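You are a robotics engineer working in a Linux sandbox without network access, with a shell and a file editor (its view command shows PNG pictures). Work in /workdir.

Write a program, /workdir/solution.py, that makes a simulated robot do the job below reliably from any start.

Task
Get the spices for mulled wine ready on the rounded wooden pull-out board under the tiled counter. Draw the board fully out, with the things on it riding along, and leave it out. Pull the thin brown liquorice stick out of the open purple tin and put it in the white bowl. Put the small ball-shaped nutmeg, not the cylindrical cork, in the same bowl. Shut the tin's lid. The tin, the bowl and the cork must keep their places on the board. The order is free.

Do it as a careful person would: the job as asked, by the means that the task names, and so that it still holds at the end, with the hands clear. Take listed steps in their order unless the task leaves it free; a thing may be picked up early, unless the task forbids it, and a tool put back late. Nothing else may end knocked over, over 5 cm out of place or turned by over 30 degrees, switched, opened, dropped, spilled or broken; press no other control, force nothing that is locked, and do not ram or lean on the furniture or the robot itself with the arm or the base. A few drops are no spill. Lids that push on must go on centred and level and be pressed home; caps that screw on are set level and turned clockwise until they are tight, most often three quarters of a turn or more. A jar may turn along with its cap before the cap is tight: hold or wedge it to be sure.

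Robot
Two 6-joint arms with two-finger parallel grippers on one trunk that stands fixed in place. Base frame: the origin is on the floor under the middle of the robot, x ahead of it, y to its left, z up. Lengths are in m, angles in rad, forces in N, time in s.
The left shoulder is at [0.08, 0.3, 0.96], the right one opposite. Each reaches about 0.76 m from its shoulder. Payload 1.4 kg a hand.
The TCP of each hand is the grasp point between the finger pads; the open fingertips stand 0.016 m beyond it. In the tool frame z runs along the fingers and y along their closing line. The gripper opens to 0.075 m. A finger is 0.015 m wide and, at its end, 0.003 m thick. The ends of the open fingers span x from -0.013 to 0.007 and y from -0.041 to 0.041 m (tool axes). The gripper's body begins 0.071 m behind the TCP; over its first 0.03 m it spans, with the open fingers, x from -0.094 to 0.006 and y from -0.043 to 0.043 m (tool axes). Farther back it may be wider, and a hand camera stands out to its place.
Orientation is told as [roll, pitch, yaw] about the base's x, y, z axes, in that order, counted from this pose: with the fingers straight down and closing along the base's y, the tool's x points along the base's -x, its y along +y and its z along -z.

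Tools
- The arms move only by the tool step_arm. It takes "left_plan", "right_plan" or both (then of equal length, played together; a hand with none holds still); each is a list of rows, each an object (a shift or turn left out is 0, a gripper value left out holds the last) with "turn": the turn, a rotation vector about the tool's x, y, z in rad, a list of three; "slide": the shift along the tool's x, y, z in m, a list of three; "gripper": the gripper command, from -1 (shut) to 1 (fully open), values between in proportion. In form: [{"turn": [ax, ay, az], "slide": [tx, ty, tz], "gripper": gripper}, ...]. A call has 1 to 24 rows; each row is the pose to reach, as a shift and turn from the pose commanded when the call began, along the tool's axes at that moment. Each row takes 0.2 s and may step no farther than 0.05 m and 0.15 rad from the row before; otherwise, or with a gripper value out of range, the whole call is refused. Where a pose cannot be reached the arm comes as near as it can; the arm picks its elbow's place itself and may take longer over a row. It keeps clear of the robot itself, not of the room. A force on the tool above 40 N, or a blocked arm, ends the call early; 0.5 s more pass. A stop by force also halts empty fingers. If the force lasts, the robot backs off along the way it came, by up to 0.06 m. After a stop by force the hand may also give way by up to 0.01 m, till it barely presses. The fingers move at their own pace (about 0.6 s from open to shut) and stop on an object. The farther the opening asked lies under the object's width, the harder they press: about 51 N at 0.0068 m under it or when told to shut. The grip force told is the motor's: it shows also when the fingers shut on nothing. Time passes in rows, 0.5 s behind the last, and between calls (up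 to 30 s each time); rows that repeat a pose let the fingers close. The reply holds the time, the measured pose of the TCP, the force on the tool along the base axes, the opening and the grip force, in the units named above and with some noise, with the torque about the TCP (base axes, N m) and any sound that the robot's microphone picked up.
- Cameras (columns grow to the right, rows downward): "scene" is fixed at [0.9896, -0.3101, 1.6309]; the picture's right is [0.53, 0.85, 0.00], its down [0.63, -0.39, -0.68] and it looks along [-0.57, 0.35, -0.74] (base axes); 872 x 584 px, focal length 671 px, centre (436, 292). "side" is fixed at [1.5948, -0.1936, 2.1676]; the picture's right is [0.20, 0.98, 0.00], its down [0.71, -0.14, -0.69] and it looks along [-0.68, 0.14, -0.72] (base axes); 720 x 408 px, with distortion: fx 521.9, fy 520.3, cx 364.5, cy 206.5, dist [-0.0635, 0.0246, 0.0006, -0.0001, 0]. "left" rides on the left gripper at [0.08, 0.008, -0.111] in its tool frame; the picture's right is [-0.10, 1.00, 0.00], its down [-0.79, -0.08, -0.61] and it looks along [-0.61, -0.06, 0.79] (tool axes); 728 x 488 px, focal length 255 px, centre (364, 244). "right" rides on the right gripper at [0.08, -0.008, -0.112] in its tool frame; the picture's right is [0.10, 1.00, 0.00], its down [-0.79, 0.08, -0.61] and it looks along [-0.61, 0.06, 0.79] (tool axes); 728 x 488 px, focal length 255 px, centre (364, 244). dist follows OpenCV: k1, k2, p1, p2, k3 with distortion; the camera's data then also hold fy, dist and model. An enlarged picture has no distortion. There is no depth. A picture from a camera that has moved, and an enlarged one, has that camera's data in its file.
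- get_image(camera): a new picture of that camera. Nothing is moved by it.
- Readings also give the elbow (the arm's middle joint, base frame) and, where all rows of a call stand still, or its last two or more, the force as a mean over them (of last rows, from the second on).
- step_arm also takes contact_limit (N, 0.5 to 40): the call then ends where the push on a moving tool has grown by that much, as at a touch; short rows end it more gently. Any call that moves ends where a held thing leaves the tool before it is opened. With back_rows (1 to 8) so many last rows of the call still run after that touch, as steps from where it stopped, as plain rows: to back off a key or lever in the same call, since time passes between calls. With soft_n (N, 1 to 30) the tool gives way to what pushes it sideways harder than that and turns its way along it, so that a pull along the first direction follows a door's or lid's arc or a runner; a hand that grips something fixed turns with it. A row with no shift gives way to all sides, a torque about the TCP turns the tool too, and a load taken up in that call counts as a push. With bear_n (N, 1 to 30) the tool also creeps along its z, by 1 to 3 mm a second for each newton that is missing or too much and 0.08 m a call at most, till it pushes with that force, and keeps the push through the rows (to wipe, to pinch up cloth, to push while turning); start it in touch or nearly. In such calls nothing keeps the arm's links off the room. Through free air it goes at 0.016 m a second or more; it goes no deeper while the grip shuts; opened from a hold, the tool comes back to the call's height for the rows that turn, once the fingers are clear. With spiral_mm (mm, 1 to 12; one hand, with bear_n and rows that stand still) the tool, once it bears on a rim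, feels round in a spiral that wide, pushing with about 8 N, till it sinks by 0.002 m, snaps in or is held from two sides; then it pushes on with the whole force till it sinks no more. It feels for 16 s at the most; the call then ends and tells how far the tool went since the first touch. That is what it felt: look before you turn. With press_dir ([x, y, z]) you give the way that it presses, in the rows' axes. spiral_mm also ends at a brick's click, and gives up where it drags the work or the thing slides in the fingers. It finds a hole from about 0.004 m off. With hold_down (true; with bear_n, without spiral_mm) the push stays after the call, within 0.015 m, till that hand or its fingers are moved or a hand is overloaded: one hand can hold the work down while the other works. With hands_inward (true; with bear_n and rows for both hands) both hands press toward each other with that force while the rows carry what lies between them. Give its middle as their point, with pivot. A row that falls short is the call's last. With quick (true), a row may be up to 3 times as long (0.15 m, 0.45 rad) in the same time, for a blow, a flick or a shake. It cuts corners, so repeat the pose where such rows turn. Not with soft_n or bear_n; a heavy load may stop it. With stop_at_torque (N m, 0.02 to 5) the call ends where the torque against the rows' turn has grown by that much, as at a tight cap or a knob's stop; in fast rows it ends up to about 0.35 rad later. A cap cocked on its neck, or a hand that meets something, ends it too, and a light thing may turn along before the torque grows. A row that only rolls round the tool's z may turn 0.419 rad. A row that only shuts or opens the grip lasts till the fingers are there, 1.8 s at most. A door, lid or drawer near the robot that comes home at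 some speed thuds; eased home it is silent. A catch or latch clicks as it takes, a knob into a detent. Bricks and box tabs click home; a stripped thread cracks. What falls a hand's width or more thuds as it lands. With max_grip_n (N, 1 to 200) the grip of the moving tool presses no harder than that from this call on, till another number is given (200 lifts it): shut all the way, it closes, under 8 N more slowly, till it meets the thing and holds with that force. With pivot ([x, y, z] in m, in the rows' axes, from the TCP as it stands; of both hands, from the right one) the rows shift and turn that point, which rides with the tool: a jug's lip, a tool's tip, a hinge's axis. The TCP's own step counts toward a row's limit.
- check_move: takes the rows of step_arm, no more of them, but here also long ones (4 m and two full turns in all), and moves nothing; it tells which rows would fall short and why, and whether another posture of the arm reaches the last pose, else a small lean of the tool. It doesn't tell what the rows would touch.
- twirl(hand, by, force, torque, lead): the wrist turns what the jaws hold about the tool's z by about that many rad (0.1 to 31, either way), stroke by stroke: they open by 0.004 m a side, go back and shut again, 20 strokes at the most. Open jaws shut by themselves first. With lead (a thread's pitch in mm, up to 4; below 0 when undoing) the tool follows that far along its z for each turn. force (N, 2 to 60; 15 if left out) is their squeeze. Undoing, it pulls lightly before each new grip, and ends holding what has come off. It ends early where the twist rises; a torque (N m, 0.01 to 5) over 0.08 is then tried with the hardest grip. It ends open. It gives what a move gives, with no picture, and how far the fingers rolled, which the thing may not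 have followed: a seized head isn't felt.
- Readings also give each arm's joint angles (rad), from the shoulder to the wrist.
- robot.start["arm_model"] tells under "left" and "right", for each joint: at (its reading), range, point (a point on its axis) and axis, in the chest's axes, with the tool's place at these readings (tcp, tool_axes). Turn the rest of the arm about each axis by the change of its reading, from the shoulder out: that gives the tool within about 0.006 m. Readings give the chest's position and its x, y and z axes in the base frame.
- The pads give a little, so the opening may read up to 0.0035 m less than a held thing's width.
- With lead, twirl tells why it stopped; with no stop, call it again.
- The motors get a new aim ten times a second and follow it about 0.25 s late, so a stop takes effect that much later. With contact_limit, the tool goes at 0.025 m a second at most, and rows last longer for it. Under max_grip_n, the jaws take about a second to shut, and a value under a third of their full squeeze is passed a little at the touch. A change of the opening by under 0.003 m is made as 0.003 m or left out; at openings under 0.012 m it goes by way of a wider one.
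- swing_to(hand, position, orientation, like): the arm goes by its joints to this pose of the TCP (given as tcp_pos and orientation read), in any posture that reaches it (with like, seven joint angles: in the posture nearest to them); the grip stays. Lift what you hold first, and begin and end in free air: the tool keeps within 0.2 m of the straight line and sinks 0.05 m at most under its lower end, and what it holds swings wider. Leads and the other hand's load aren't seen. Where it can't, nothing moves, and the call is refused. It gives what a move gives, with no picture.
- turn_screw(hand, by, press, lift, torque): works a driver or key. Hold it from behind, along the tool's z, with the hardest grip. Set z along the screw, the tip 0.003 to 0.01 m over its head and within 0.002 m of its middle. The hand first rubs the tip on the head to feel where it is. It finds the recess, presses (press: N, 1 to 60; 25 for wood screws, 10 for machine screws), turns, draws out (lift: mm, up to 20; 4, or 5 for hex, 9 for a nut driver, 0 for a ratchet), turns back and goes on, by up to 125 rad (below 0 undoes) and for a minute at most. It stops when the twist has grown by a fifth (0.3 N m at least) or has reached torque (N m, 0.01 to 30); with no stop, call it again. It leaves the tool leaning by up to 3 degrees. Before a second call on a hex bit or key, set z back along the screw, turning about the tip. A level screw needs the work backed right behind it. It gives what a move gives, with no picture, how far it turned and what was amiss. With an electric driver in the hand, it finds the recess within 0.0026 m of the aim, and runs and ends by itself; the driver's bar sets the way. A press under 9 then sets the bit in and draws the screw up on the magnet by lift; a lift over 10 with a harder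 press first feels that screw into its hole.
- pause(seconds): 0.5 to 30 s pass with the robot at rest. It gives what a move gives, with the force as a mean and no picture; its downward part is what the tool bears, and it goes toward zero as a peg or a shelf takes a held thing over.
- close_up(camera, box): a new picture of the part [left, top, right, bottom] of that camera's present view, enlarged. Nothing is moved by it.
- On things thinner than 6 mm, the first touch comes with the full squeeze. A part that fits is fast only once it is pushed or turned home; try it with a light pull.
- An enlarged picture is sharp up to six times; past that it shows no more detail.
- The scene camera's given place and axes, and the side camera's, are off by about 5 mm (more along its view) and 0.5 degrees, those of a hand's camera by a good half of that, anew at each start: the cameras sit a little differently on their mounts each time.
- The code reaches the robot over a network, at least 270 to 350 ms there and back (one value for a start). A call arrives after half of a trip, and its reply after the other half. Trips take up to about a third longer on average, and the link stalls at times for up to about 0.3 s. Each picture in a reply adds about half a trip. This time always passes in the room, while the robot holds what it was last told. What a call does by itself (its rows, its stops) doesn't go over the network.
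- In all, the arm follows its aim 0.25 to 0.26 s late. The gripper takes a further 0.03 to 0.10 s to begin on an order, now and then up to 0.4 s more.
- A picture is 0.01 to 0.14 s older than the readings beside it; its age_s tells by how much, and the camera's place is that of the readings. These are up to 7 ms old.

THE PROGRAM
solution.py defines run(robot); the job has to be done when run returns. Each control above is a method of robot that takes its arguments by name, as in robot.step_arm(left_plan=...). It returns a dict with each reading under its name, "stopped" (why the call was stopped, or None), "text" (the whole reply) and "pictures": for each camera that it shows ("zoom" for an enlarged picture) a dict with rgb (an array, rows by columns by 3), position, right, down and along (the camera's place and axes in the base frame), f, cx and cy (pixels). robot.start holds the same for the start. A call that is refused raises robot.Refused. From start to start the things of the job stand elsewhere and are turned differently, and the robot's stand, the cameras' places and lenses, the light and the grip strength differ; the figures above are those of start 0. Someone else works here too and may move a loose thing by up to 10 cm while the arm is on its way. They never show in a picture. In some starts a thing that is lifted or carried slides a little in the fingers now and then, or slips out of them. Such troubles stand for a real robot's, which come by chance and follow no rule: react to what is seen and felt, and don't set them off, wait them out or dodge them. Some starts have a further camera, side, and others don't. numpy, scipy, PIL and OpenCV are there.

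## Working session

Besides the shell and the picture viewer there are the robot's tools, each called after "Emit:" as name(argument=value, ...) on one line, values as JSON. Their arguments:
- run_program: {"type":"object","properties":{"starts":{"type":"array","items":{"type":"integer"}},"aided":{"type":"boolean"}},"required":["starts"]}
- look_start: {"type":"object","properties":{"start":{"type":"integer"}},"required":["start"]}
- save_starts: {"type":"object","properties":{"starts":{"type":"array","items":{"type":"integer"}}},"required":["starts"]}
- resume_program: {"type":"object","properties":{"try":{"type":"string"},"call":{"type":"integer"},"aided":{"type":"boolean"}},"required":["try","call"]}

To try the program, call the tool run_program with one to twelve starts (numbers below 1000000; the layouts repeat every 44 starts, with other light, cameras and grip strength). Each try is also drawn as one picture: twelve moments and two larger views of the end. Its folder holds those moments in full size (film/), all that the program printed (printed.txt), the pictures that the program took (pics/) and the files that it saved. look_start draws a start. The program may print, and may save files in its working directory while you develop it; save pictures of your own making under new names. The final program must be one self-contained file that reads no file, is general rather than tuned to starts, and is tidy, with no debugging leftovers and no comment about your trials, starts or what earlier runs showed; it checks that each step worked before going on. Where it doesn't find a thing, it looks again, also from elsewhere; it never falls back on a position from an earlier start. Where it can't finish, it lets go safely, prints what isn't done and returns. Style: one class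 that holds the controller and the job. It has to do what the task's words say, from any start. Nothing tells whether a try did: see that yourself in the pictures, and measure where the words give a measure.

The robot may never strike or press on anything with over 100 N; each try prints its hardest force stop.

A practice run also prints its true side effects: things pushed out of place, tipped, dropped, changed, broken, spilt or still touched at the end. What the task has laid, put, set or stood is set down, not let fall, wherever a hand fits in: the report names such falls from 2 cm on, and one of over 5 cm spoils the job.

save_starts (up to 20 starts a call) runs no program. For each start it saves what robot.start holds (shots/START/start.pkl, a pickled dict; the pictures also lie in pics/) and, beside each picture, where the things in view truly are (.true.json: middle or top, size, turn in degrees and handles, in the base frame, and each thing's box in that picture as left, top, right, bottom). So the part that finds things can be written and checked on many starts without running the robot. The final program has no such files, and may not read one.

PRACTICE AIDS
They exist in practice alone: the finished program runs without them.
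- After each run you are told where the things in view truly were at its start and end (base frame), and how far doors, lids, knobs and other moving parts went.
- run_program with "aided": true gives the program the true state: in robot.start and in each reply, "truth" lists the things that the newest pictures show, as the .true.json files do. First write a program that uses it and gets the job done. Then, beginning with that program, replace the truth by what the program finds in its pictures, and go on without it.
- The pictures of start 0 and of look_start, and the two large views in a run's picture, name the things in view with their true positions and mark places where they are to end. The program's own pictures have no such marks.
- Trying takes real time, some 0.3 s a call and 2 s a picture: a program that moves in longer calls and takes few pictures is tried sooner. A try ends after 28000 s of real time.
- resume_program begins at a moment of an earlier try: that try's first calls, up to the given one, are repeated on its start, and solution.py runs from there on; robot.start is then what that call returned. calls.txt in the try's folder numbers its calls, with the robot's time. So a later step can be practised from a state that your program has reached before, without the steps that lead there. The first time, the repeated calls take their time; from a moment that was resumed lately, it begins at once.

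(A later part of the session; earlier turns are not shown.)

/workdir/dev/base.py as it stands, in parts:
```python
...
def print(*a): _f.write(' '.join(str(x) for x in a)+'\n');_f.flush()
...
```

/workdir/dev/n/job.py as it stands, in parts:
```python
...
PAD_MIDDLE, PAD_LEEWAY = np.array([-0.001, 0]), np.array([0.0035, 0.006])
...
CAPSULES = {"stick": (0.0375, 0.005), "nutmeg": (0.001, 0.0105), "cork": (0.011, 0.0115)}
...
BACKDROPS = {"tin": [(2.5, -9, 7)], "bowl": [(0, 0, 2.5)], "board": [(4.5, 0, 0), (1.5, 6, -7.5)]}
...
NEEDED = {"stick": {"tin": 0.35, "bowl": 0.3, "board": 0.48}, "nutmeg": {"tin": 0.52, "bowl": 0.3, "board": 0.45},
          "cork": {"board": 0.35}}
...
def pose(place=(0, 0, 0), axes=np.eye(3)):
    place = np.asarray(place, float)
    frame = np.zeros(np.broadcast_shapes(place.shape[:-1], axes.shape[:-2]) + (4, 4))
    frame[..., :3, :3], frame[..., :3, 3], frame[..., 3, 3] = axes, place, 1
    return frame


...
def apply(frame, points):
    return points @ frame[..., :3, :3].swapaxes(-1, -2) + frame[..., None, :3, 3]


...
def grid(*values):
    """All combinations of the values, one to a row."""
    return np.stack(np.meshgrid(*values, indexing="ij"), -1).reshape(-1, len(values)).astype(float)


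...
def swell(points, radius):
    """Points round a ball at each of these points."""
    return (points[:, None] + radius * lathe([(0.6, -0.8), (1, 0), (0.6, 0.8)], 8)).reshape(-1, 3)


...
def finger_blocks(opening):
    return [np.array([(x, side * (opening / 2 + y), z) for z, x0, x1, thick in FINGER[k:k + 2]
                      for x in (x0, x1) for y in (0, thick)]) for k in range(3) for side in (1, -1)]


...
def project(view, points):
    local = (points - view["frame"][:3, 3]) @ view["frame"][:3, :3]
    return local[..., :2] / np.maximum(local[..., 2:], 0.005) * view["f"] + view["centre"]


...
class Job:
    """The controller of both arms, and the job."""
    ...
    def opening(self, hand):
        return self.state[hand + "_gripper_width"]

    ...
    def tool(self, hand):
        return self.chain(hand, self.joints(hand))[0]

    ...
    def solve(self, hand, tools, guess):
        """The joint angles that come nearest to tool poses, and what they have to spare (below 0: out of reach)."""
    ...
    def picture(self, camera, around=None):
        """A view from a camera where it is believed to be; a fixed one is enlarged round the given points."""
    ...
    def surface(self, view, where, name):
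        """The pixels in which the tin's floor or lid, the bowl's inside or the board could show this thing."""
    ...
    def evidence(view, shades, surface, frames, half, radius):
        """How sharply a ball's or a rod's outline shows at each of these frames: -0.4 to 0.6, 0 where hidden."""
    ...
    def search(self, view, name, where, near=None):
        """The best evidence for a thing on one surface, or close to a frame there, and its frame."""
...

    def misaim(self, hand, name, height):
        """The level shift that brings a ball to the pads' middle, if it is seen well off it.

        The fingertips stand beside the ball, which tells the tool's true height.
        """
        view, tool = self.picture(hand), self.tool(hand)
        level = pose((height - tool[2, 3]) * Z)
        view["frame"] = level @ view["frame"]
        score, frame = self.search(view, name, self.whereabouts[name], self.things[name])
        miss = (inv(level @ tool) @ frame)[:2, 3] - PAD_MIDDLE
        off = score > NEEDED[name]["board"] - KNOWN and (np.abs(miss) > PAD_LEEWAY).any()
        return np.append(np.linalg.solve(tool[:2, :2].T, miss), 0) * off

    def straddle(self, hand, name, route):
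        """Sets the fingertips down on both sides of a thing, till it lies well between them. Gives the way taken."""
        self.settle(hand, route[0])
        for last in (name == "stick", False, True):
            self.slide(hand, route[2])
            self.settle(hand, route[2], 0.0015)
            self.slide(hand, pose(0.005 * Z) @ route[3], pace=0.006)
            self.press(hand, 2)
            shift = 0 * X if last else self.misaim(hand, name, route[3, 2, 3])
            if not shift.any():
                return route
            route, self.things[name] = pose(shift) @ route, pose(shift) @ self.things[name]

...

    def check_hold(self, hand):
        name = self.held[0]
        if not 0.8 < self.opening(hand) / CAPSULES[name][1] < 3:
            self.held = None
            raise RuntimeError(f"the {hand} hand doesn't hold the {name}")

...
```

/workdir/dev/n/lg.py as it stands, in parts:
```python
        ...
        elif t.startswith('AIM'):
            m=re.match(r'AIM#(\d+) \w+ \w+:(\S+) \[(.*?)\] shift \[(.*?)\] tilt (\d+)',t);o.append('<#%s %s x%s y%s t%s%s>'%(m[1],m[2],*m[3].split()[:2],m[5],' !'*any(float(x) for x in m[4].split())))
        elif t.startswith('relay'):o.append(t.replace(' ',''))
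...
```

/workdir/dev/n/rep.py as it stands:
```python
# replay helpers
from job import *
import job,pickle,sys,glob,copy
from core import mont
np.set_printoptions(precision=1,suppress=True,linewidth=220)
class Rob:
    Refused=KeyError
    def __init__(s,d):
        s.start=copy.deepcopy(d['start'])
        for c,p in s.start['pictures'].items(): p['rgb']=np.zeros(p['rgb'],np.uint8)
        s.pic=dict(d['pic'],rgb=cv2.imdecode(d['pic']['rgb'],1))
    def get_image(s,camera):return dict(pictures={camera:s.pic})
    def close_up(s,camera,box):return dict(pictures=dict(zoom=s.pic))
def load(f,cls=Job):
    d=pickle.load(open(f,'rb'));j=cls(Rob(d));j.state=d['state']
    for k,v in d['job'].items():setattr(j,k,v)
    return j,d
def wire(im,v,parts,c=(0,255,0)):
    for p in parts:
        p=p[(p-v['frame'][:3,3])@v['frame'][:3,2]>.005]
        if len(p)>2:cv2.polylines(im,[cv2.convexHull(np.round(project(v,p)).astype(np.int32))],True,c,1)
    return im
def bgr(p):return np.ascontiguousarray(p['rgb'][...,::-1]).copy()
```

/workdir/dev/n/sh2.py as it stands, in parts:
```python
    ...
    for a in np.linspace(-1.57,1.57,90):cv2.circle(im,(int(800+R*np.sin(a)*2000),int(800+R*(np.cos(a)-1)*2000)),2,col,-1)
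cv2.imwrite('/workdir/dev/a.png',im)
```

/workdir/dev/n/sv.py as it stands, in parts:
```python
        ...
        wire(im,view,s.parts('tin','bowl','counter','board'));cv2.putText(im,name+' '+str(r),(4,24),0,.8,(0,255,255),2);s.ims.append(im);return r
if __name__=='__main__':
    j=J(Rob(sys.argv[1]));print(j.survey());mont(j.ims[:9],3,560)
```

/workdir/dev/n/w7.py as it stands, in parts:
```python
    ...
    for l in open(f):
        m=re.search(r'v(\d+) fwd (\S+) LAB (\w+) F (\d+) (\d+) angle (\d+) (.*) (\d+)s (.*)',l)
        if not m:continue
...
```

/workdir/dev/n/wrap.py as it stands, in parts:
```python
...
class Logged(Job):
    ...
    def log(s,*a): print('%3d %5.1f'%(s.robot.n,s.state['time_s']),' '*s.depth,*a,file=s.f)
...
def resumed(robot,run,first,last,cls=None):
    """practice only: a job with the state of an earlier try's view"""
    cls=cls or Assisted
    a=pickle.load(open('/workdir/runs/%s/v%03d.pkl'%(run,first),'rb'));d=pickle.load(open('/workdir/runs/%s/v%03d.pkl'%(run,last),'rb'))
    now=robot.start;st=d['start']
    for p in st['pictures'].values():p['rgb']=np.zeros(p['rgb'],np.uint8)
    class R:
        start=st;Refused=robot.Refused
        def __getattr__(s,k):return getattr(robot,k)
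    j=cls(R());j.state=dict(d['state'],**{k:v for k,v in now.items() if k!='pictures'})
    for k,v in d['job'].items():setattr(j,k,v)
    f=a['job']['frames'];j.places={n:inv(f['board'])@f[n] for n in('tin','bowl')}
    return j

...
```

```bash
cd /workdir/dev/n; cat > w8.py <<'E'
from rep import *
ims=[]
for a in sys.argv[1:]:
    run,k=a.split(':');j,d=load('/workdir/runs/%s/v%03d.pkl'%(run,int(k)));h=d['camera'];v=j.picture(h);t=j.tool(h)
    tips=apply(t,np.vstack(finger_blocks(j.opening(h))[:2]))[:,2].min()
    up=pose((.8-tips)*Z);v['frame']=up@v['frame'];t=up@t
    sc,fr=j.search(v,'nutmeg','board',j.things['nutmeg']);im=bgr(j.robot.pic)
    su=j.surface(v,'board','nutmeg');im[~su]=im[~su]*.75+[60,0,0]
    wire(im,v,[swell(fr[None,:3,3],.0105)],(0,255,0));wire(im,v,[swell(j.things['nutmeg'][None,:3,3],.0105)],(0,0,255))
    c=project(v,t[:3,3]).astype(int);im=cv2.resize(im[c[1]-70:c[1]+70,c[0]-90:c[0]+90],None,fx=2.2,fy=2.2)
    cv2.putText(im,'%s %.2f %s'%(a[9:],sc,(inv(t)@fr)[:2,3]*1e3),(4,16),0,.55,(255,255,255),1);ims.append(im)
while len(ims)%3:ims.append(ims[0]*0)
cv2.imwrite('/workdir/dev/a.png',np.vstack([np.hstack(ims[i:i+3]) for i in range(0,len(ims),3)]))
E
OMP_NUM_THREADS=1 python3 w8.py 070_start43:25 070_start43:26 070_start43:30 070_start43:31 070_start24:26 070_start24:27 070_start24:33 070_start33:28 070_start28:27
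```

```text
(no output)
```

View /workdir/dev/a.png

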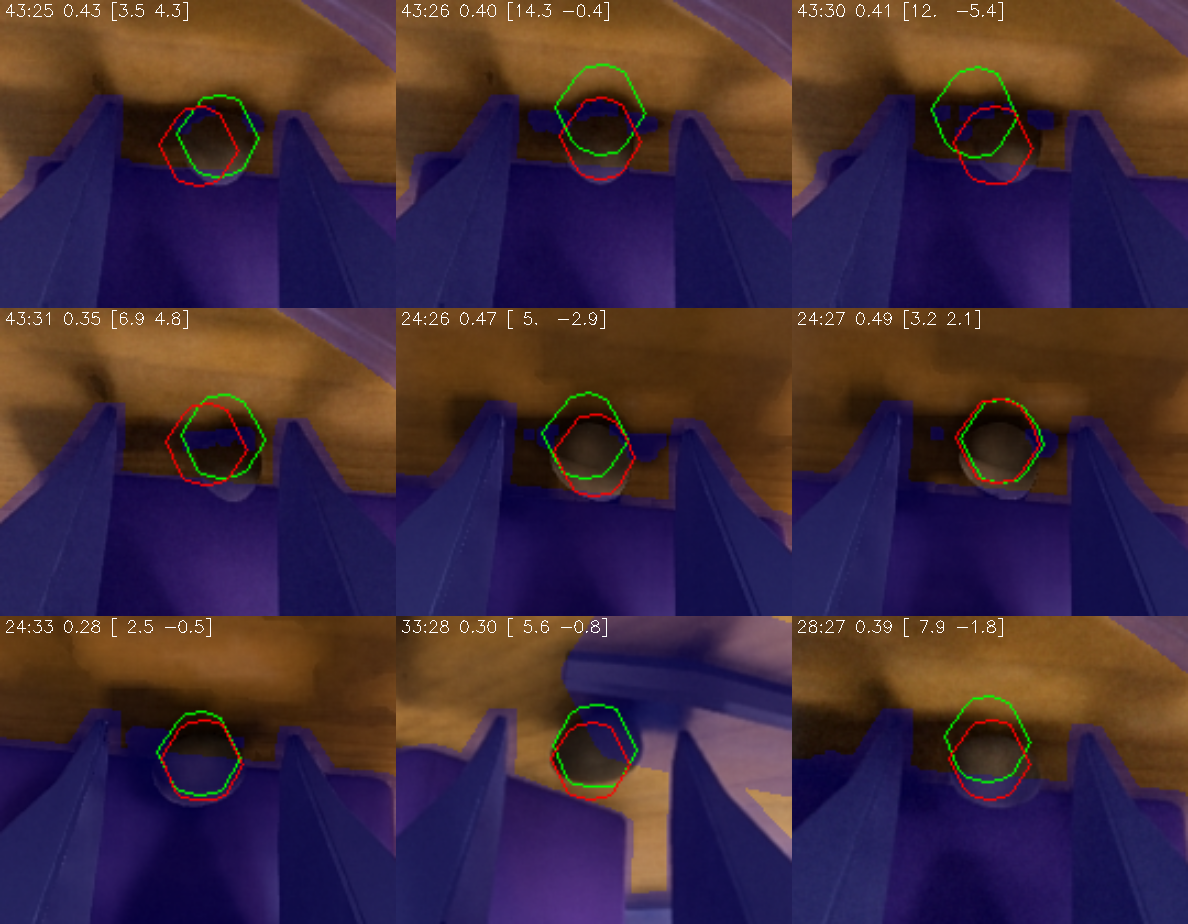

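```bash
cd /workdir/dev/n; cat > w9.py <<'E'
from rep import *
rows=[]
for a in sys.argv[1:]:
    run,k=a.split(':');j,d=load('/workdir/runs/%s/v%03d.pkl'%(run,int(k)));h=d['camera'];v=j.picture(h);t=j.tool(h)
    c=project(v,t[:3,3]).astype(int);sl=np.s_[c[1]-50:c[1]+40,c[0]-50:c[0]+50]
    im=(255*(bgr(j.robot.pic)[sl]/255.)**.55).astype(np.uint8);o=[im]
    for cue in [(1.5,6,-7.5),(2.5,-9,7)]:
        s=(v['logs']@np.float32(cue))[sl];s=np.clip((s-s[35:55,40:60].mean())*50+110,0,255).astype(np.uint8);o.append(cv2.cvtColor(s,cv2.COLOR_GRAY2BGR))
    im=cv2.resize(np.vstack(o),None,fx=1.9,fy=1.9);cv2.putText(im,a[9:],(4,16),0,.55,(255,255,255),1);rows.append(im)
n=len(rows)//2
cv2.imwrite('/workdir/dev/a.png',np.vstack([np.hstack(rows[:n]),np.hstack(rows[n:])]))
E
OMP_NUM_THREADS=1 python3 w9.py 070_start43:25 070_start43:26 070_start43:30 070_start24:26 070_start24:33 070_start33:28 070_start28:27 069_start59:29 069_start59:30 069_start15:28 070_start35:27 070_start26:26
```

```text
(no output)
```

View /workdir/dev/a.png

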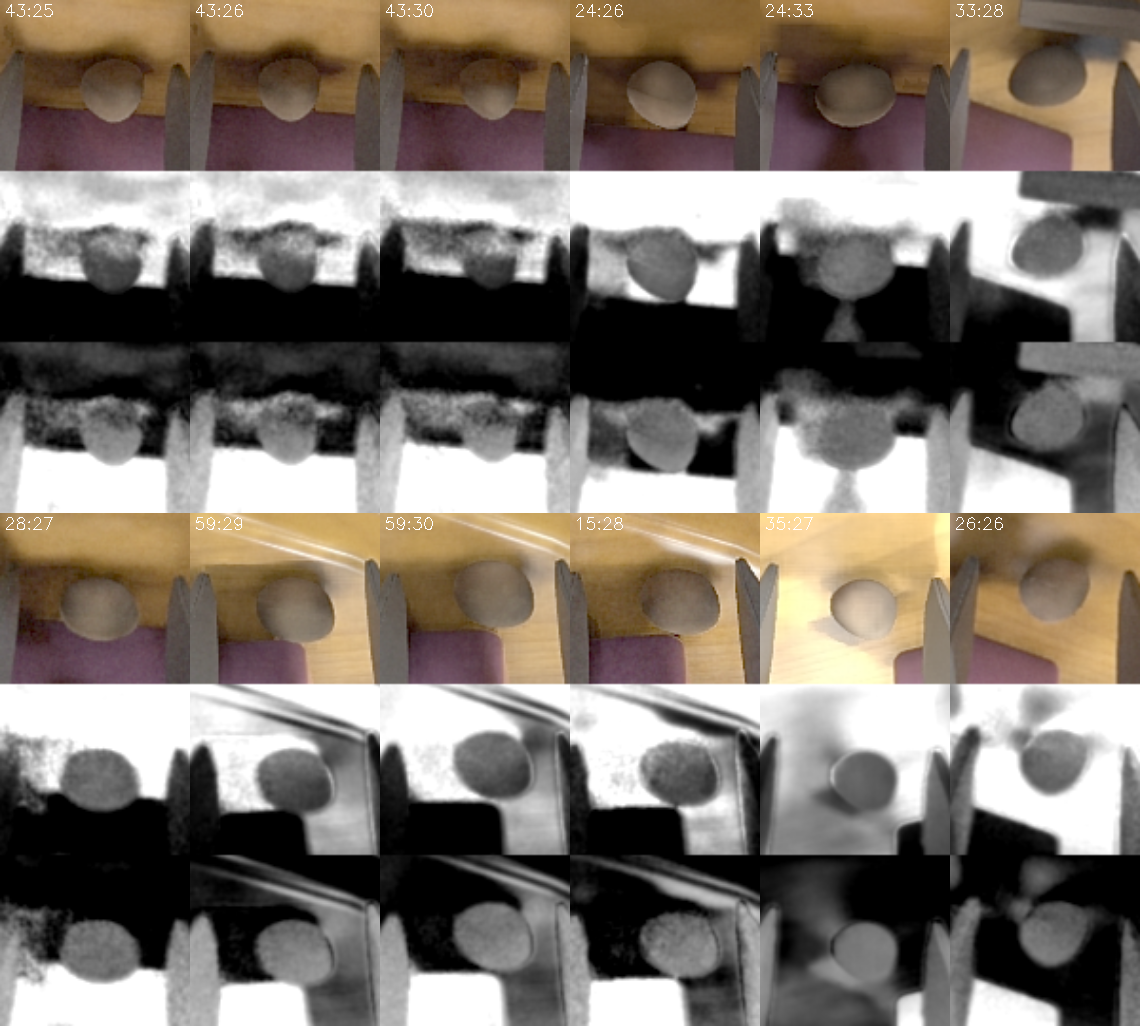

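```bash
cd /workdir/dev/n; cat > w10.py <<'E'
from rep import *
import re
def views():
    for f in sorted(glob.glob('/workdir/runs/0[67]*/log.txt')):
        run=f.split('/')[-2]
        for l in open(f):
            m=re.search(r'AIM#(\d+)',l) or (run[:3]=='067' and re.search(r'v(\d+) fwd',l))
            if m: yield run,int(m[1]),l
def prep(run,k):
    j,d=load('/workdir/runs/%s/v%03d.pkl'%(run,k));h=d['camera'];v=j.picture(h);t=j.tool(h)
    tips=apply(t,np.vstack(finger_blocks(j.opening(h))[:2]))[:,2].min()
    up=pose((.8-tips)*Z);v['frame']=up@v['frame'];return j,v,up@t
def fit(j,v,cues,band=.02):
    frames=pose(grid(*[np.arange(-.015,.0151,.001)]*2,[0]))@j.things['nutmeg']
    sc=j.evidence(v,[v['logs']@np.float32(c) for c in cues],v['clear'],frames,*CAPSULES['nutmeg'])
    return sc.max(),frames[sc>sc.max()-band].mean(0)
if __name__=='__main__':
    ims=[];D=[]
    for run,k,l in views():
        j,v,t=prep(run,k);s0,f0=j.search(v,'nutmeg','board',j.things['nutmeg'])
        A=[(s0,f0),fit(j,v,BACKDROPS['board']+BACKDROPS['tin']),fit(j,v,BACKDROPS['board'][1:]+BACKDROPS['tin'])]
        P=np.array([np.r_[s,(inv(t)@f)[:2,3]*1e3] for s,f in A])
        if 'AIM' not in l: D.append(P);continue
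        im=(255*(bgr(j.robot.pic)/255.)**.6).astype(np.uint8);c=project(v,t[:3,3]).astype(int);o=c-[45,50];S=1.8
        im=cv2.resize(im[o[1]:o[1]+90,o[0]:o[0]+90],None,fx=S,fy=S)
        for (s,f),col in zip(A[1:],[(0,255,0),(0,0,255)]):
            p=project(v,f[:3,3]);r=norm(project(v,f[:3,3]+.0105*v['frame'][:3,0])-p);cv2.circle(im,tuple(((p-o+.5)*S).astype(int).tolist()),int(r*S),col,1)
        cv2.putText(im,'%s:%d'%(run[9:],k),(2,12),0,.42,(255,255,255),1)
        for i in(1,2):cv2.putText(im,'%.2f %.1f %.1f'%tuple(P[i]),(2,128+15*i),0,.42,[0,(0,255,0),(255,255,255)][i],1)
        ims.append(im)
    D=np.array(D);g=D[:,0,0]>.5
    for i in(1,2):
        e=D[g,i,1:]-D[g,0,1:];print(i,'n',g.sum(),'mean',e.mean(0),'sd',e.std(0),'max',np.abs(e).max(0),'score',np.percentile(D[g,i,0],[0,5,50])*100)
    print(D[~g].reshape(-1,9)*[100,1,1,100,1,1,100,1,1])
    while len(ims)%7:ims.append(ims[0]*0)
    cv2.imwrite('/workdir/dev/a.png',np.vstack([np.hstack(ims[i:i+7]) for i in range(0,len(ims),7)]))
E
grep -l 'fwd' /workdir/runs/06*/log.txt | head -20; OMP_NUM_THREADS=1 python3 w10.py
```

```text
/workdir/runs/068_start174/log.txt
/workdir/runs/068_start310/log.txt
/workdir/runs/068_start313/log.txt
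/workdir/runs/068_start319/log.txt
/workdir/runs/068_start324/log.txtTraceback (most recent call last):
  File "/workdir/dev/n/w10.py", line 31, in <module>
    D=np.array(D);g=D[:,0,0]>.5
                    ~^^^^^^^
IndexError: too many indices for array: array is 1-dimensional, but 3 were indexed
```

View /workdir/dev/a.png

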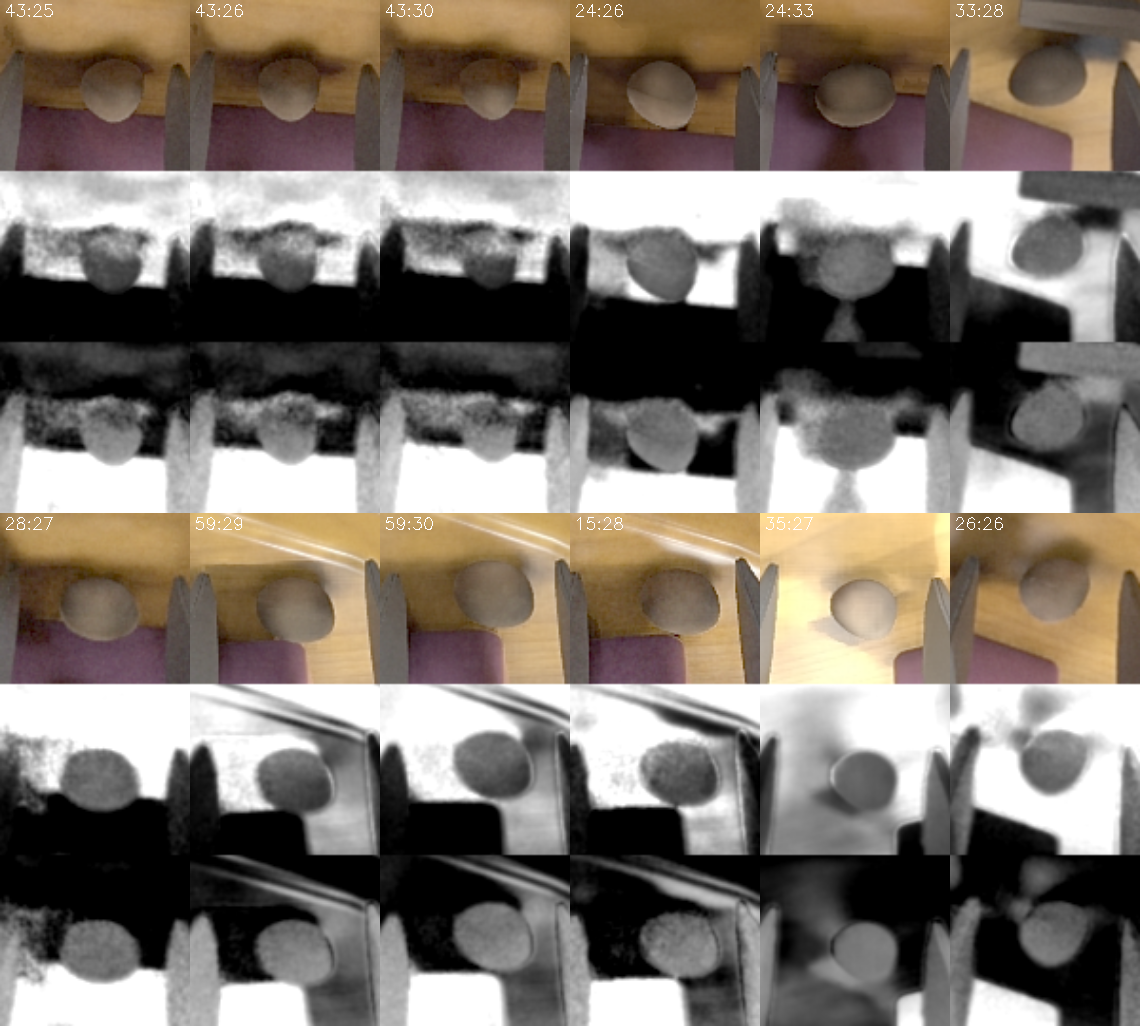

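```bash
cd /workdir/dev/n; sed -i "s/=='067'/=='068'/" w10.py; OMP_NUM_THREADS=1 python3 w10.py
```

```text
1 n 94 mean [-0.1 -0. ] sd [1.2 0.5] max [8.5 1.7] score [51.5 55.6 60. ]
2 n 94 mean [-0.4 -0.1] sd [1.7 1. ] max [8.3 4.3] score [37.  49.5 59.7]
[[ 28.6 -14.   -0.8  56.2 -11.    0.5  56.2 -10.6   0.8]
 [ 10.4 -13.4  -1.   15.  -23.4  -5.   10.4 -22.9  -5.4]
 [  0.   11.4  19.2   8.6  -8.5 -14.2   8.6  -8.5 -14.2]
 [ 50.    8.7  10.9  35.   10.   15.7  32.5  10.   15.7]
 [  0.    2.5  20.9 -11.9 -19.8   3.3 -12.6 -19.8   3.3]]
```

View /workdir/dev/a.png

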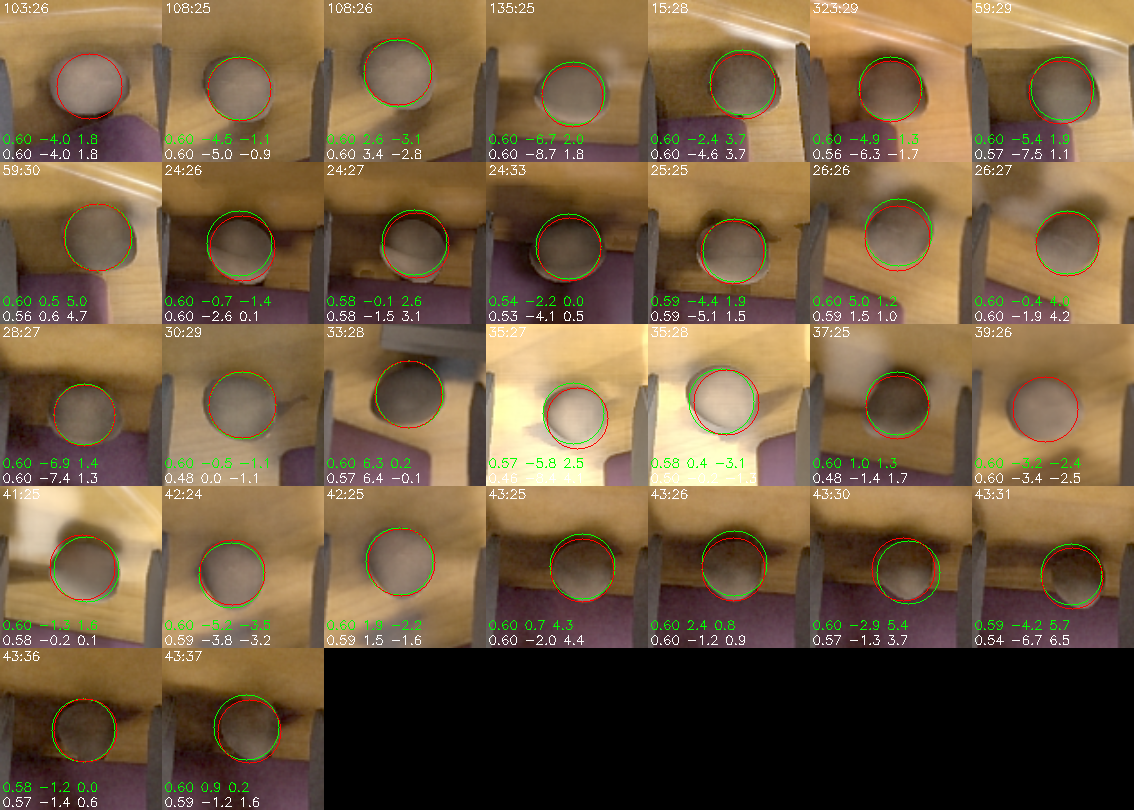

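```bash
cd /workdir/dev/n; OMP_NUM_THREADS=1 python3 - <<'E'
from w10 import *
R=[]
for run,k,l in views():
    if 'AIM' in l: continue
    j,v,t=prep(run,k);s0,f0=j.search(v,'nutmeg','board',j.things['nutmeg'])
    A=[(s0,f0),fit(j,v,BACKDROPS['board']+BACKDROPS['tin']),fit(j,v,BACKDROPS['board'][1:]+BACKDROPS['tin'])]
    R.append((np.array([[s,(inv(t)@f)[0,3]*1e3] for s,f in A]),'FELL' in l,run[9:],k))
for i in range(3):
    g=[r for r in R if r[0][i,0]>.45]
    print(i,'fell at',np.sort([r[0][i,1] for r in g if r[1]]),'n',len(g))
for r in R:
    if np.ptp(r[0][:,1])>3.5:print(r[2:],r[1],(r[0]*[100,1]).ravel())
E
```

```text
0 fell at [-12.7 -11.3  -9.    6.8   6.9   7.1   7.5   9.    9.9  10.2  11.2  11.8  12.1  12.9] n 95
1 fell at [-11.5 -11.   -9.1  -4.2   6.9   7.    7.2   8.    8.9   9.9  10.6  10.7  11.4  11.5  11.8] n 95
2 fell at [-13.8 -13.5 -10.6  -4.4   6.9   7.4   8.4   9.3   9.6  10.7  10.9  11.1  11.5  11.8] n 93
('174', 60) False [54.4  7.6 54.7  8.2 49.5 12.7]
('310', 33) False [60.   0.6 60.  -1.2 59.7 -3.9]
('310', 53) False [ 10.4 -13.4  15.  -23.4  10.4 -22.9]
('310', 84) True [ 52.5 -12.7  60.   -4.2  60.   -4.4]
('313', 96) True [ 60.   -9.   60.   -9.1  59.6 -13.5]
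('319', 34) False [ 0.  11.4  8.6 -8.5  8.6 -8.5]
('319', 90) False [  0.    2.5 -11.9 -19.8 -12.6 -19.8]
```

```bash
cd /workdir/dev/n; OMP_NUM_THREADS=1 python3 - <<'E'
from w10 import *
ims=[]
for run,k in [('068_start310',84),('068_start310',53),('068_start310',29),('068_start313',96),('068_start319',34),('068_start319',90)]:
    j,v,t=prep(run,k)
    A=[j.search(v,'nutmeg','board',j.things['nutmeg']),fit(j,v,BACKDROPS['board']+BACKDROPS['tin'])]
    im=(255*(bgr(j.robot.pic)/255.)**.6).astype(np.uint8);c=project(v,t[:3,3]).astype(int);o=c-[55,55];S=1.8
    im=cv2.resize(im[o[1]:o[1]+110,o[0]:o[0]+110],None,fx=S,fy=S)
    for (s,f),col in zip(A,[(255,0,0),(0,255,0)]):
        p=project(v,f[:3,3]);r=norm(project(v,f[:3,3]+.0105*v['frame'][:3,0])-p);cv2.circle(im,tuple(((p-o+.5)*S).astype(int).tolist()),int(r*S),col,1)
    ims.append(im)
cv2.imwrite('/workdir/dev/a.png',np.hstack(ims))
E
```

```text
(no output)
```

View /workdir/dev/a.png

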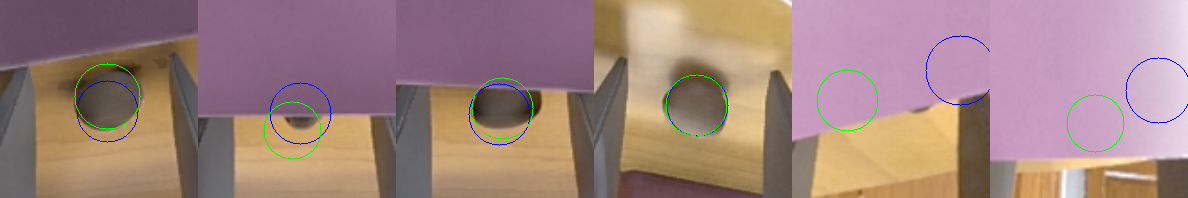

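```bash
cd /workdir/dev/n; python3 - <<'E'
s=open('job.py').read()
old=s[s.index('    def misaim(self'):s.index('    def straddle(self')]
new='''    def misaim(self, hand, name, height):
        """The level shift that brings a ball to the pads' middle, if it is clearly seen to lie well off it.

        The fingertips stand beside the ball, which tells the tool's true height. The tin may be right behind it.
        """
        view, tool = self.picture(hand), self.tool(hand)
        frames = pose(grid(*[np.arange(-0.015, 0.016, 0.001)] * 2, [tool[2, 3] - height])) @ self.things[name]
        shades = [view["logs"] @ np.float32(cue) for cue in BACKDROPS["board"] + BACKDROPS["tin"]]
        scores = self.evidence(view, shades, view["clear"], frames, *CAPSULES[name])
        miss = (inv(tool) @ frames[scores > scores.max() - 0.02].mean(0))[:2, 3] - PAD_MIDDLE
        off = scores.max() > NEEDED[name]["tin"] and (np.abs(miss) > PAD_LEEWAY).any()
        return np.append(np.linalg.solve(tool[:2, :2].T, miss), 0) * off

'''
s=s.replace(old,new);open('job.py','w').write(s)
w=open('wrap.py').read()
a=w.index('    def misaim');b=w.index('    def check_hold')
w=w[:a]+'''    def evidence(s,*a):
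        s.ev=Job.evidence(*a),a[3];return s.ev[0]
    def misaim(s,hand,name,h):
        r=Job.misaim(s,hand,name,h);t=s.tool(hand);sc,fr=s.ev
        s.log('AIM#%d'%s.k,hand,'n:%.2f'%sc.max(),(inv(t)@fr[sc>sc.max()-.02].mean(0))[:3,3]*1e3,'shift',r[:2]*1e3,'tilt %.0f'%np.degrees(np.arccos(-t[2,2])));return r
'''+w[b:]
open('wrap.py','w').write(w)
E
awk 'length>120' job.py; cp job.py job_v17.py; OMP_NUM_THREADS=1 python3 - <<'E'
from rep import *
for run,k in [('070_start43',26),('069_start59',29),('070_start33',28),('068_start319',90)]:
    j,d=load('/workdir/runs/%s/v%03d.pkl'%(run,k));h=d['camera'];t=j.tool(h)
    tips=apply(t,np.vstack(finger_blocks(j.opening(h))[:2]))[:,2].min()
    print(run,j.misaim(h,'nutmeg',t[2,3]+.8-tips)*1e3)
E
```

```text
070_start43 [-0. -0.  0.]
069_start59 [2.  4.6 0. ]
070_start33 [-8.8  0.2  0. ]
068_start319 [-0.  0.  0.]
```

Emit:
run_program(starts=[43,24,33,28,59,87,68,42], aided=true)

```text
start 43: the program ran to its end; ended at 252 s after 149 calls; force stops 0; side effects: none; picture: runs/071_start43/film.png
truly, at the start (base frame, m): pull-out board middle [0.799, 0.144, 0.786], slid to 0.05 (shut 0.0, open 0.2); liquorice root middle [0.528, 0.13, 0.809], turned -45.0 degrees; soup bowl middle [0.611, -0.075, 0.83], turned -44.0 degrees; nutmeg middle [0.479, 0.064, 0.809], turned -141.0 degrees; sweet tin lid middle [0.476, 0.079, 0.918], turned to 110.0 degrees (shut 0.0, open 110.0); sweet tin middle [0.531, 0.134, 0.832], turned 135.0 degrees; cork middle [0.722, -0.029, 0.821], turned -45.0 degrees
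truly, at the end (base frame, m): pull-out board middle [0.693, 0.038, 0.786], slid to 0.1999 (shut 0.0, open 0.2); liquorice root middle [0.501, -0.177, 0.817], turned -8.0 degrees; soup bowl middle [0.505, -0.181, 0.83], turned -44.0 degrees; nutmeg middle [0.497, -0.206, 0.813], turned -139.0 degrees; sweet tin lid middle [0.427, 0.029, 0.868], turned to -0.0 degrees (shut 0.0, open 110.0); spark button middle [0.191, 0.806, 0.916], slid to -0.0 (shut 0.0, open 0.004); small burner knob middle [0.259, 0.874, 0.917], turned to 0.0 degrees (shut 0.0, open 160.0)
truly, parts that move: pull-out board slides from 0 (shut) to 200 (open) mm: 50 at the start, 50 to 200 on the way, 199.9 at the end; sweet tin lid turns from 0 (shut) to 110 (open) degrees: 110 at the start, -0 to 110 on the way, -0 at the end; spark button slides from 0 (shut) to 4 (open) mm: -0 at the start, -0 to -0 on the way, -0 at the end; small burner knob turns from 0 (shut) to 160 (open) degrees: 0 at the start, 0 to 0 on the way, 0 at the end
Done.

start 24: the program ran to its end; ended at 306 s after 176 calls; force stops 0; side effects: none; picture: runs/071_start24/film.png
truly, at the start (base frame, m): pull-out board middle [0.834, 0.179, 0.786], slid to 0.05 (shut 0.0, open 0.2); liquorice root middle [0.59, 0.139, 0.809], turned -45.0 degrees; soup bowl middle [0.658, -0.054, 0.83], turned 37.0 degrees; nutmeg middle [0.534, 0.082, 0.809], turned -97.0 degrees; sweet tin lid middle [0.538, 0.087, 0.918], turned to 110.0 degrees (shut 0.0, open 110.0); sweet tin middle [0.593, 0.142, 0.832], turned 135.0 degrees
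truly, at the end (base frame, m): pull-out board middle [0.728, 0.073, 0.786], slid to 0.1999 (shut 0.0, open 0.2); liquorice root middle [0.558, -0.149, 0.819], turned -15.0 degrees; soup bowl middle [0.552, -0.16, 0.83], turned 37.0 degrees; nutmeg middle [0.554, -0.165, 0.813], turned -97.0 degrees; sweet tin lid middle [0.489, 0.037, 0.868], turned to -0.0 degrees (shut 0.0, open 110.0); spark button middle [0.226, 0.841, 0.916], slid to -0.0 (shut 0.0, open 0.004)
truly, parts that move: pull-out board slides from 0 (shut) to 200 (open) mm: 50 at the start, 50 to 200 on the way, 199.9 at the end; sweet tin lid turns from 0 (shut) to 110 (open) degrees: 110 at the start, -0 to 110 on the way, -0 at the end; spark button slides from 0 (shut) to 4 (open) mm: -0 at the start, -0 to -0 on the way, -0 at the end
Done.

start 33: the program ran to its end; ended at 335 s after 196 calls; force stops 0; side effects: none; picture: runs/071_start33/film.png
truly, at the start (base frame, m): pull-out board middle [0.869, 0.215, 0.786], slid to 0.05 (shut 0.0, open 0.2); liquorice root middle [0.69, 0.109, 0.809], turned -45.0 degrees; soup bowl middle [0.729, -0.05, 0.83], turned -45.0 degrees; nutmeg middle [0.588, 0.174, 0.809], turned -61.0 degrees; sweet tin lid middle [0.639, 0.058, 0.918], turned to 110.0 degrees (shut 0.0, open 110.0); sweet tin middle [0.694, 0.112, 0.832], turned 135.0 degrees
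truly, at the end (base frame, m): pull-out board middle [0.763, 0.109, 0.786], slid to 0.2 (shut 0.0, open 0.2); liquorice root middle [0.625, -0.152, 0.818], turned -147.0 degrees; soup bowl middle [0.623, -0.156, 0.83], turned -45.0 degrees; nutmeg middle [0.647, -0.158, 0.813], turned -55.0 degrees; sweet tin lid middle [0.591, 0.006, 0.868], turned to -0.0 degrees (shut 0.0, open 110.0); spark button middle [0.262, 0.877, 0.916], slid to -0.0 (shut 0.0, open 0.004)
truly, parts that move: pull-out board slides from 0 (shut) to 200 (open) mm: 50 at the start, 50 to 200 on the way, 200 at the end; sweet tin lid turns from 0 (shut) to 110 (open) degrees: 110 at the start, -0 to 110 on the way, -0 at the end; spark button slides from 0 (shut) to 4 (open) mm: -0 at the start, -0 to -0 on the way, -0 at the end
Done.

start 28: the program ran to its end; ended at 249 s after 155 calls; force stops 0; side effects: none; picture: runs/071_start28/film.png
truly, at the start (base frame, m): pull-out board middle [0.799, 0.215, 0.786], slid to 0.05 (shut 0.0, open 0.2); liquorice root middle [0.54, 0.188, 0.809], turned -45.0 degrees; soup bowl middle [0.579, 0.029, 0.83], turned -45.0 degrees; nutmeg middle [0.485, 0.136, 0.809], turned 132.0 degrees; sweet tin lid middle [0.489, 0.137, 0.918], turned to 110.0 degrees (shut 0.0, open 110.0); sweet tin middle [0.544, 0.192, 0.832], turned 135.0 degrees; cork middle [0.735, 0.029, 0.821], turned -45.0 degrees
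truly, at the end (base frame, m): pull-out board middle [0.693, 0.109, 0.786], slid to 0.1999 (shut 0.0, open 0.2); liquorice root middle [0.468, -0.083, 0.817], turned -10.0 degrees; soup bowl middle [0.475, -0.08, 0.83], turned -45.0 degrees; nutmeg middle [0.468, -0.066, 0.813], turned 128.0 degrees; sweet tin lid middle [0.442, 0.087, 0.868], turned to -0.0 degrees (shut 0.0, open 110.0); sweet tin middle [0.442, 0.087, 0.832], turned 135.0 degrees; spark button middle [0.191, 0.877, 0.916], slid to -0.0 (shut 0.0, open 0.004)
truly, parts that move: pull-out board slides from 0 (shut) to 200 (open) mm: 50 at the start, 50 to 200 on the way, 199.9 at the end; sweet tin lid turns from 0 (shut) to 110 (open) degrees: 110 at the start, -0 to 110 on the way, -0 at the end; spark button slides from 0 (shut) to 4 (open) mm: -0 at the start, -0 to -0 on the way, -0 at the end
Done.

start 59: the program ran to its end; ended at 338 s after 192 calls; force stops 0; side effects: none; picture: runs/071_start59/film.png
truly, at the start (base frame, m): pull-out board middle [0.799, 0.215, 0.786], slid to 0.05 (shut 0.0, open 0.2); liquorice root middle [0.553, 0.129, 0.809], turned -45.0 degrees; soup bowl middle [0.592, -0.03, 0.83], turned -45.0 degrees; nutmeg middle [0.448, 0.123, 0.809], turned 109.0 degrees; sweet tin lid middle [0.502, 0.077, 0.918], turned to 110.0 degrees (shut 0.0, open 110.0); sweet tin middle [0.556, 0.132, 0.832], turned 135.0 degrees; cork middle [0.747, -0.03, 0.821], turned -45.0 degrees
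truly, at the end (base frame, m): pull-out board middle [0.693, 0.109, 0.786], slid to 0.2 (shut 0.0, open 0.2); liquorice root middle [0.469, -0.143, 0.818], turned -35.0 degrees; soup bowl middle [0.481, -0.139, 0.83], turned -52.0 degrees; nutmeg middle [0.488, -0.135, 0.813], turned 6.0 degrees; sweet tin lid middle [0.452, 0.029, 0.868], turned to -0.0 degrees (shut 0.0, open 110.0)
truly, parts that move: pull-out board slides from 0 (shut) to 200 (open) mm: 50 at the start, 50 to 200 on the way, 200 at the end; sweet tin lid turns from 0 (shut) to 110 (open) degrees: 110 at the start, -0 to 110 on the way, -0 at the end
Done.

start 87: the program ran to its end; ended at 354 s after 204 calls; force stops 0; side effects: none; picture: runs/071_start87/film.png
truly, at the start (base frame, m): pull-out board middle [0.799, 0.144, 0.786], slid to 0.05 (shut 0.0, open 0.2); liquorice root middle [0.528, 0.13, 0.809], turned -45.0 degrees; soup bowl middle [0.611, -0.075, 0.83], turned -44.0 degrees; nutmeg middle [0.479, 0.064, 0.809], turned -141.0 degrees; sweet tin lid middle [0.476, 0.079, 0.918], turned to 110.0 degrees (shut 0.0, open 110.0); sweet tin middle [0.531, 0.134, 0.832], turned 135.0 degrees; cork middle [0.722, -0.029, 0.821], turned -45.0 degrees
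truly, at the end (base frame, m): pull-out board middle [0.693, 0.038, 0.786], slid to 0.1999 (shut 0.0, open 0.2); liquorice root middle [0.508, -0.173, 0.817], turned -157.0 degrees; soup bowl middle [0.505, -0.181, 0.83], turned -44.0 degrees; nutmeg middle [0.509, -0.187, 0.813], turned -134.0 degrees; sweet tin lid middle [0.428, 0.028, 0.868], turned to -0.0 degrees (shut 0.0, open 110.0); spark button middle [0.191, 0.806, 0.916], slid to -0.0 (shut 0.0, open 0.004); small burner knob middle [0.259, 0.874, 0.917], turned to 0.0 degrees (shut 0.0, open 160.0)
truly, parts that move: pull-out board slides from 0 (shut) to 200 (open) mm: 50 at the start, 50 to 200 on the way, 199.9 at the end; sweet tin lid turns from 0 (shut) to 110 (open) degrees: 110 at the start, -0 to 110 on the way, -0 at the end; spark button slides from 0 (shut) to 4 (open) mm: -0 at the start, -0 to -0 on the way, -0 at the end; small burner knob turns from 0 (shut) to 160 (open) degrees: 0 at the start, 0 to 0 on the way, 0 at the end
Done.

start 68: the program ran to its end; ended at 401 s after 234 calls; force stops 0; side effects: none; picture: runs/071_start68/film.png
truly, at the start (base frame, m): pull-out board middle [0.834, 0.179, 0.786], slid to 0.05 (shut 0.0, open 0.2); liquorice root middle [0.59, 0.139, 0.809], turned -45.0 degrees; soup bowl middle [0.658, -0.054, 0.83], turned 37.0 degrees; nutmeg middle [0.534, 0.082, 0.809], turned -97.0 degrees; sweet tin lid middle [0.538, 0.087, 0.918], turned to 110.0 degrees (shut 0.0, open 110.0); sweet tin middle [0.593, 0.142, 0.832], turned 135.0 degrees
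truly, at the end (base frame, m): pull-out board middle [0.728, 0.073, 0.786], slid to 0.1999 (shut 0.0, open 0.2); liquorice root middle [0.53, -0.145, 0.819], turned -167.0 degrees; soup bowl middle [0.538, -0.156, 0.83], turned 42.0 degrees; nutmeg middle [0.536, -0.162, 0.813], turned -94.0 degrees; sweet tin lid middle [0.493, 0.041, 0.868], turned to -0.0 degrees (shut 0.0, open 110.0); spark button middle [0.226, 0.841, 0.916], slid to -0.0 (shut 0.0, open 0.004)
truly, parts that move: pull-out board slides from 0 (shut) to 200 (open) mm: 50 at the start, 50 to 200 on the way, 199.9 at the end; sweet tin lid turns from 0 (shut) to 110 (open) degrees: 110 at the start, -0 to 110 on the way, -0 at the end; spark button slides from 0 (shut) to 4 (open) mm: -0 at the start, -0 to -0 on the way, -0 at the end
Done.

start 42: the program ran to its end; ended at 252 s after 149 calls; force stops 0; side effects: none; picture: runs/071_start42/film.png
truly, at the start (base frame, m): pull-out board middle [0.693, 0.179, 0.786], slid to 0.05 (shut 0.0, open 0.2); liquorice root middle [0.512, 0.158, 0.809], turned -45.0 degrees; soup bowl middle [0.564, -0.057, 0.83], turned -135.0 degrees; nutmeg middle [0.436, 0.06, 0.809], turned 31.0 degrees; sweet tin lid middle [0.461, 0.107, 0.918], turned to 110.0 degrees (shut 0.0, open 110.0); sweet tin middle [0.515, 0.162, 0.832], turned 135.0 degrees; cork middle [0.706, -0.001, 0.821], turned -45.0 degrees
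truly, at the end (base frame, m): pull-out board middle [0.587, 0.073, 0.786], slid to 0.2 (shut 0.0, open 0.2); liquorice root middle [0.461, -0.173, 0.817], turned -20.0 degrees; soup bowl middle [0.457, -0.165, 0.83], turned -134.0 degrees; nutmeg middle [0.454, -0.145, 0.813], turned 28.0 degrees; sweet tin lid middle [0.41, 0.056, 0.868], turned to -0.0 degrees (shut 0.0, open 110.0); sweet tin middle [0.41, 0.055, 0.832], turned 135.0 degrees
truly, parts that move: pull-out board slides from 0 (shut) to 200 (open) mm: 50 at the start, 50 to 200 on the way, 200 at the end; sweet tin lid turns from 0 (shut) to 110 (open) degrees: 110 at the start, -0 to 110 on the way, -0 at the end
Done.
```

```bash
cd /workdir/dev/n; python3 lg.py '071_*' | sed 's/.*| nut p2/nut p2/' | cut -c1-260
```

```text
nut p2(800.2,dz-4.3) <#25 0.57 x0.7 y1.5 t28> R20 no-sti@136 | sti p2(797.1,dz-9.1) L9 lid0/-0.0 **176 Done.**
nut p2(798.5,dz-6.) <#27 0.60 x-7.4 y2.2 t28 !> p2(798.7,dz-19.5) <#28 0.57 x2.2 y0.2 t30> R24 lid0/-0.0 **155 Done.**
nut p2(801.5,dz-4.9) <#27 0.60 x7.9 y-3.4 t40 !> p2(801.0,dz-20.1) <#28 0.60 x2.8 y-3.3 t40 !> p2(801.7,dz-18.5) R22 no-sti@152 | sti p2(801.6,dz-7.3) R9 lid0/-0.0 **196 Done.**
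nut p2(796.4,dz-7.4) <#25 0.60 x-2.9 y-1. t21> R19 lid0/-0.0 **149 Done.**
nut p2(800.7,dz-7.9) <#25 0.60 x1.5 y3.7 t29> R18 lid0/-0.0 **149 Done.**
nut p2(797.5,dz-8.3) <#28 0.60 x-6.2 y1.6 t21 !> p2(797.1,dz-19.8) <#29 0.60 x-2.1 y7. t21 !> p2(797.5,dz-15.2) L23 no-sti@148 | sti p2(796.8,dz-7.5) L9 no-sti@181 lid0/-0.0 **192 Done.**
nut p2(800.3,dz-5.3) <#28 0.59 x-5.2 y0.6 t21 !> p2(802.2,dz-17.4) <#29 0.58 x8.3 y0.3 t23 !> p2(799.4,dz-18.4) R20 no-sti@149 | sti p2(796.8,dz-13.1) L9 relay9 | sti p2(800.8,dz-10.1) R9 lid0/-0.0 **234 Done.**
nut p2(800.0,dz-4.6) <#27 0.60 x-1.6 y2.2 t21> R18 no-sti@134 | sti p2(797.4,dz-11.) L9 relay8 | sti p2(799.8,dz-4.) R9 lid0/-0.0 **204 Done.**
```

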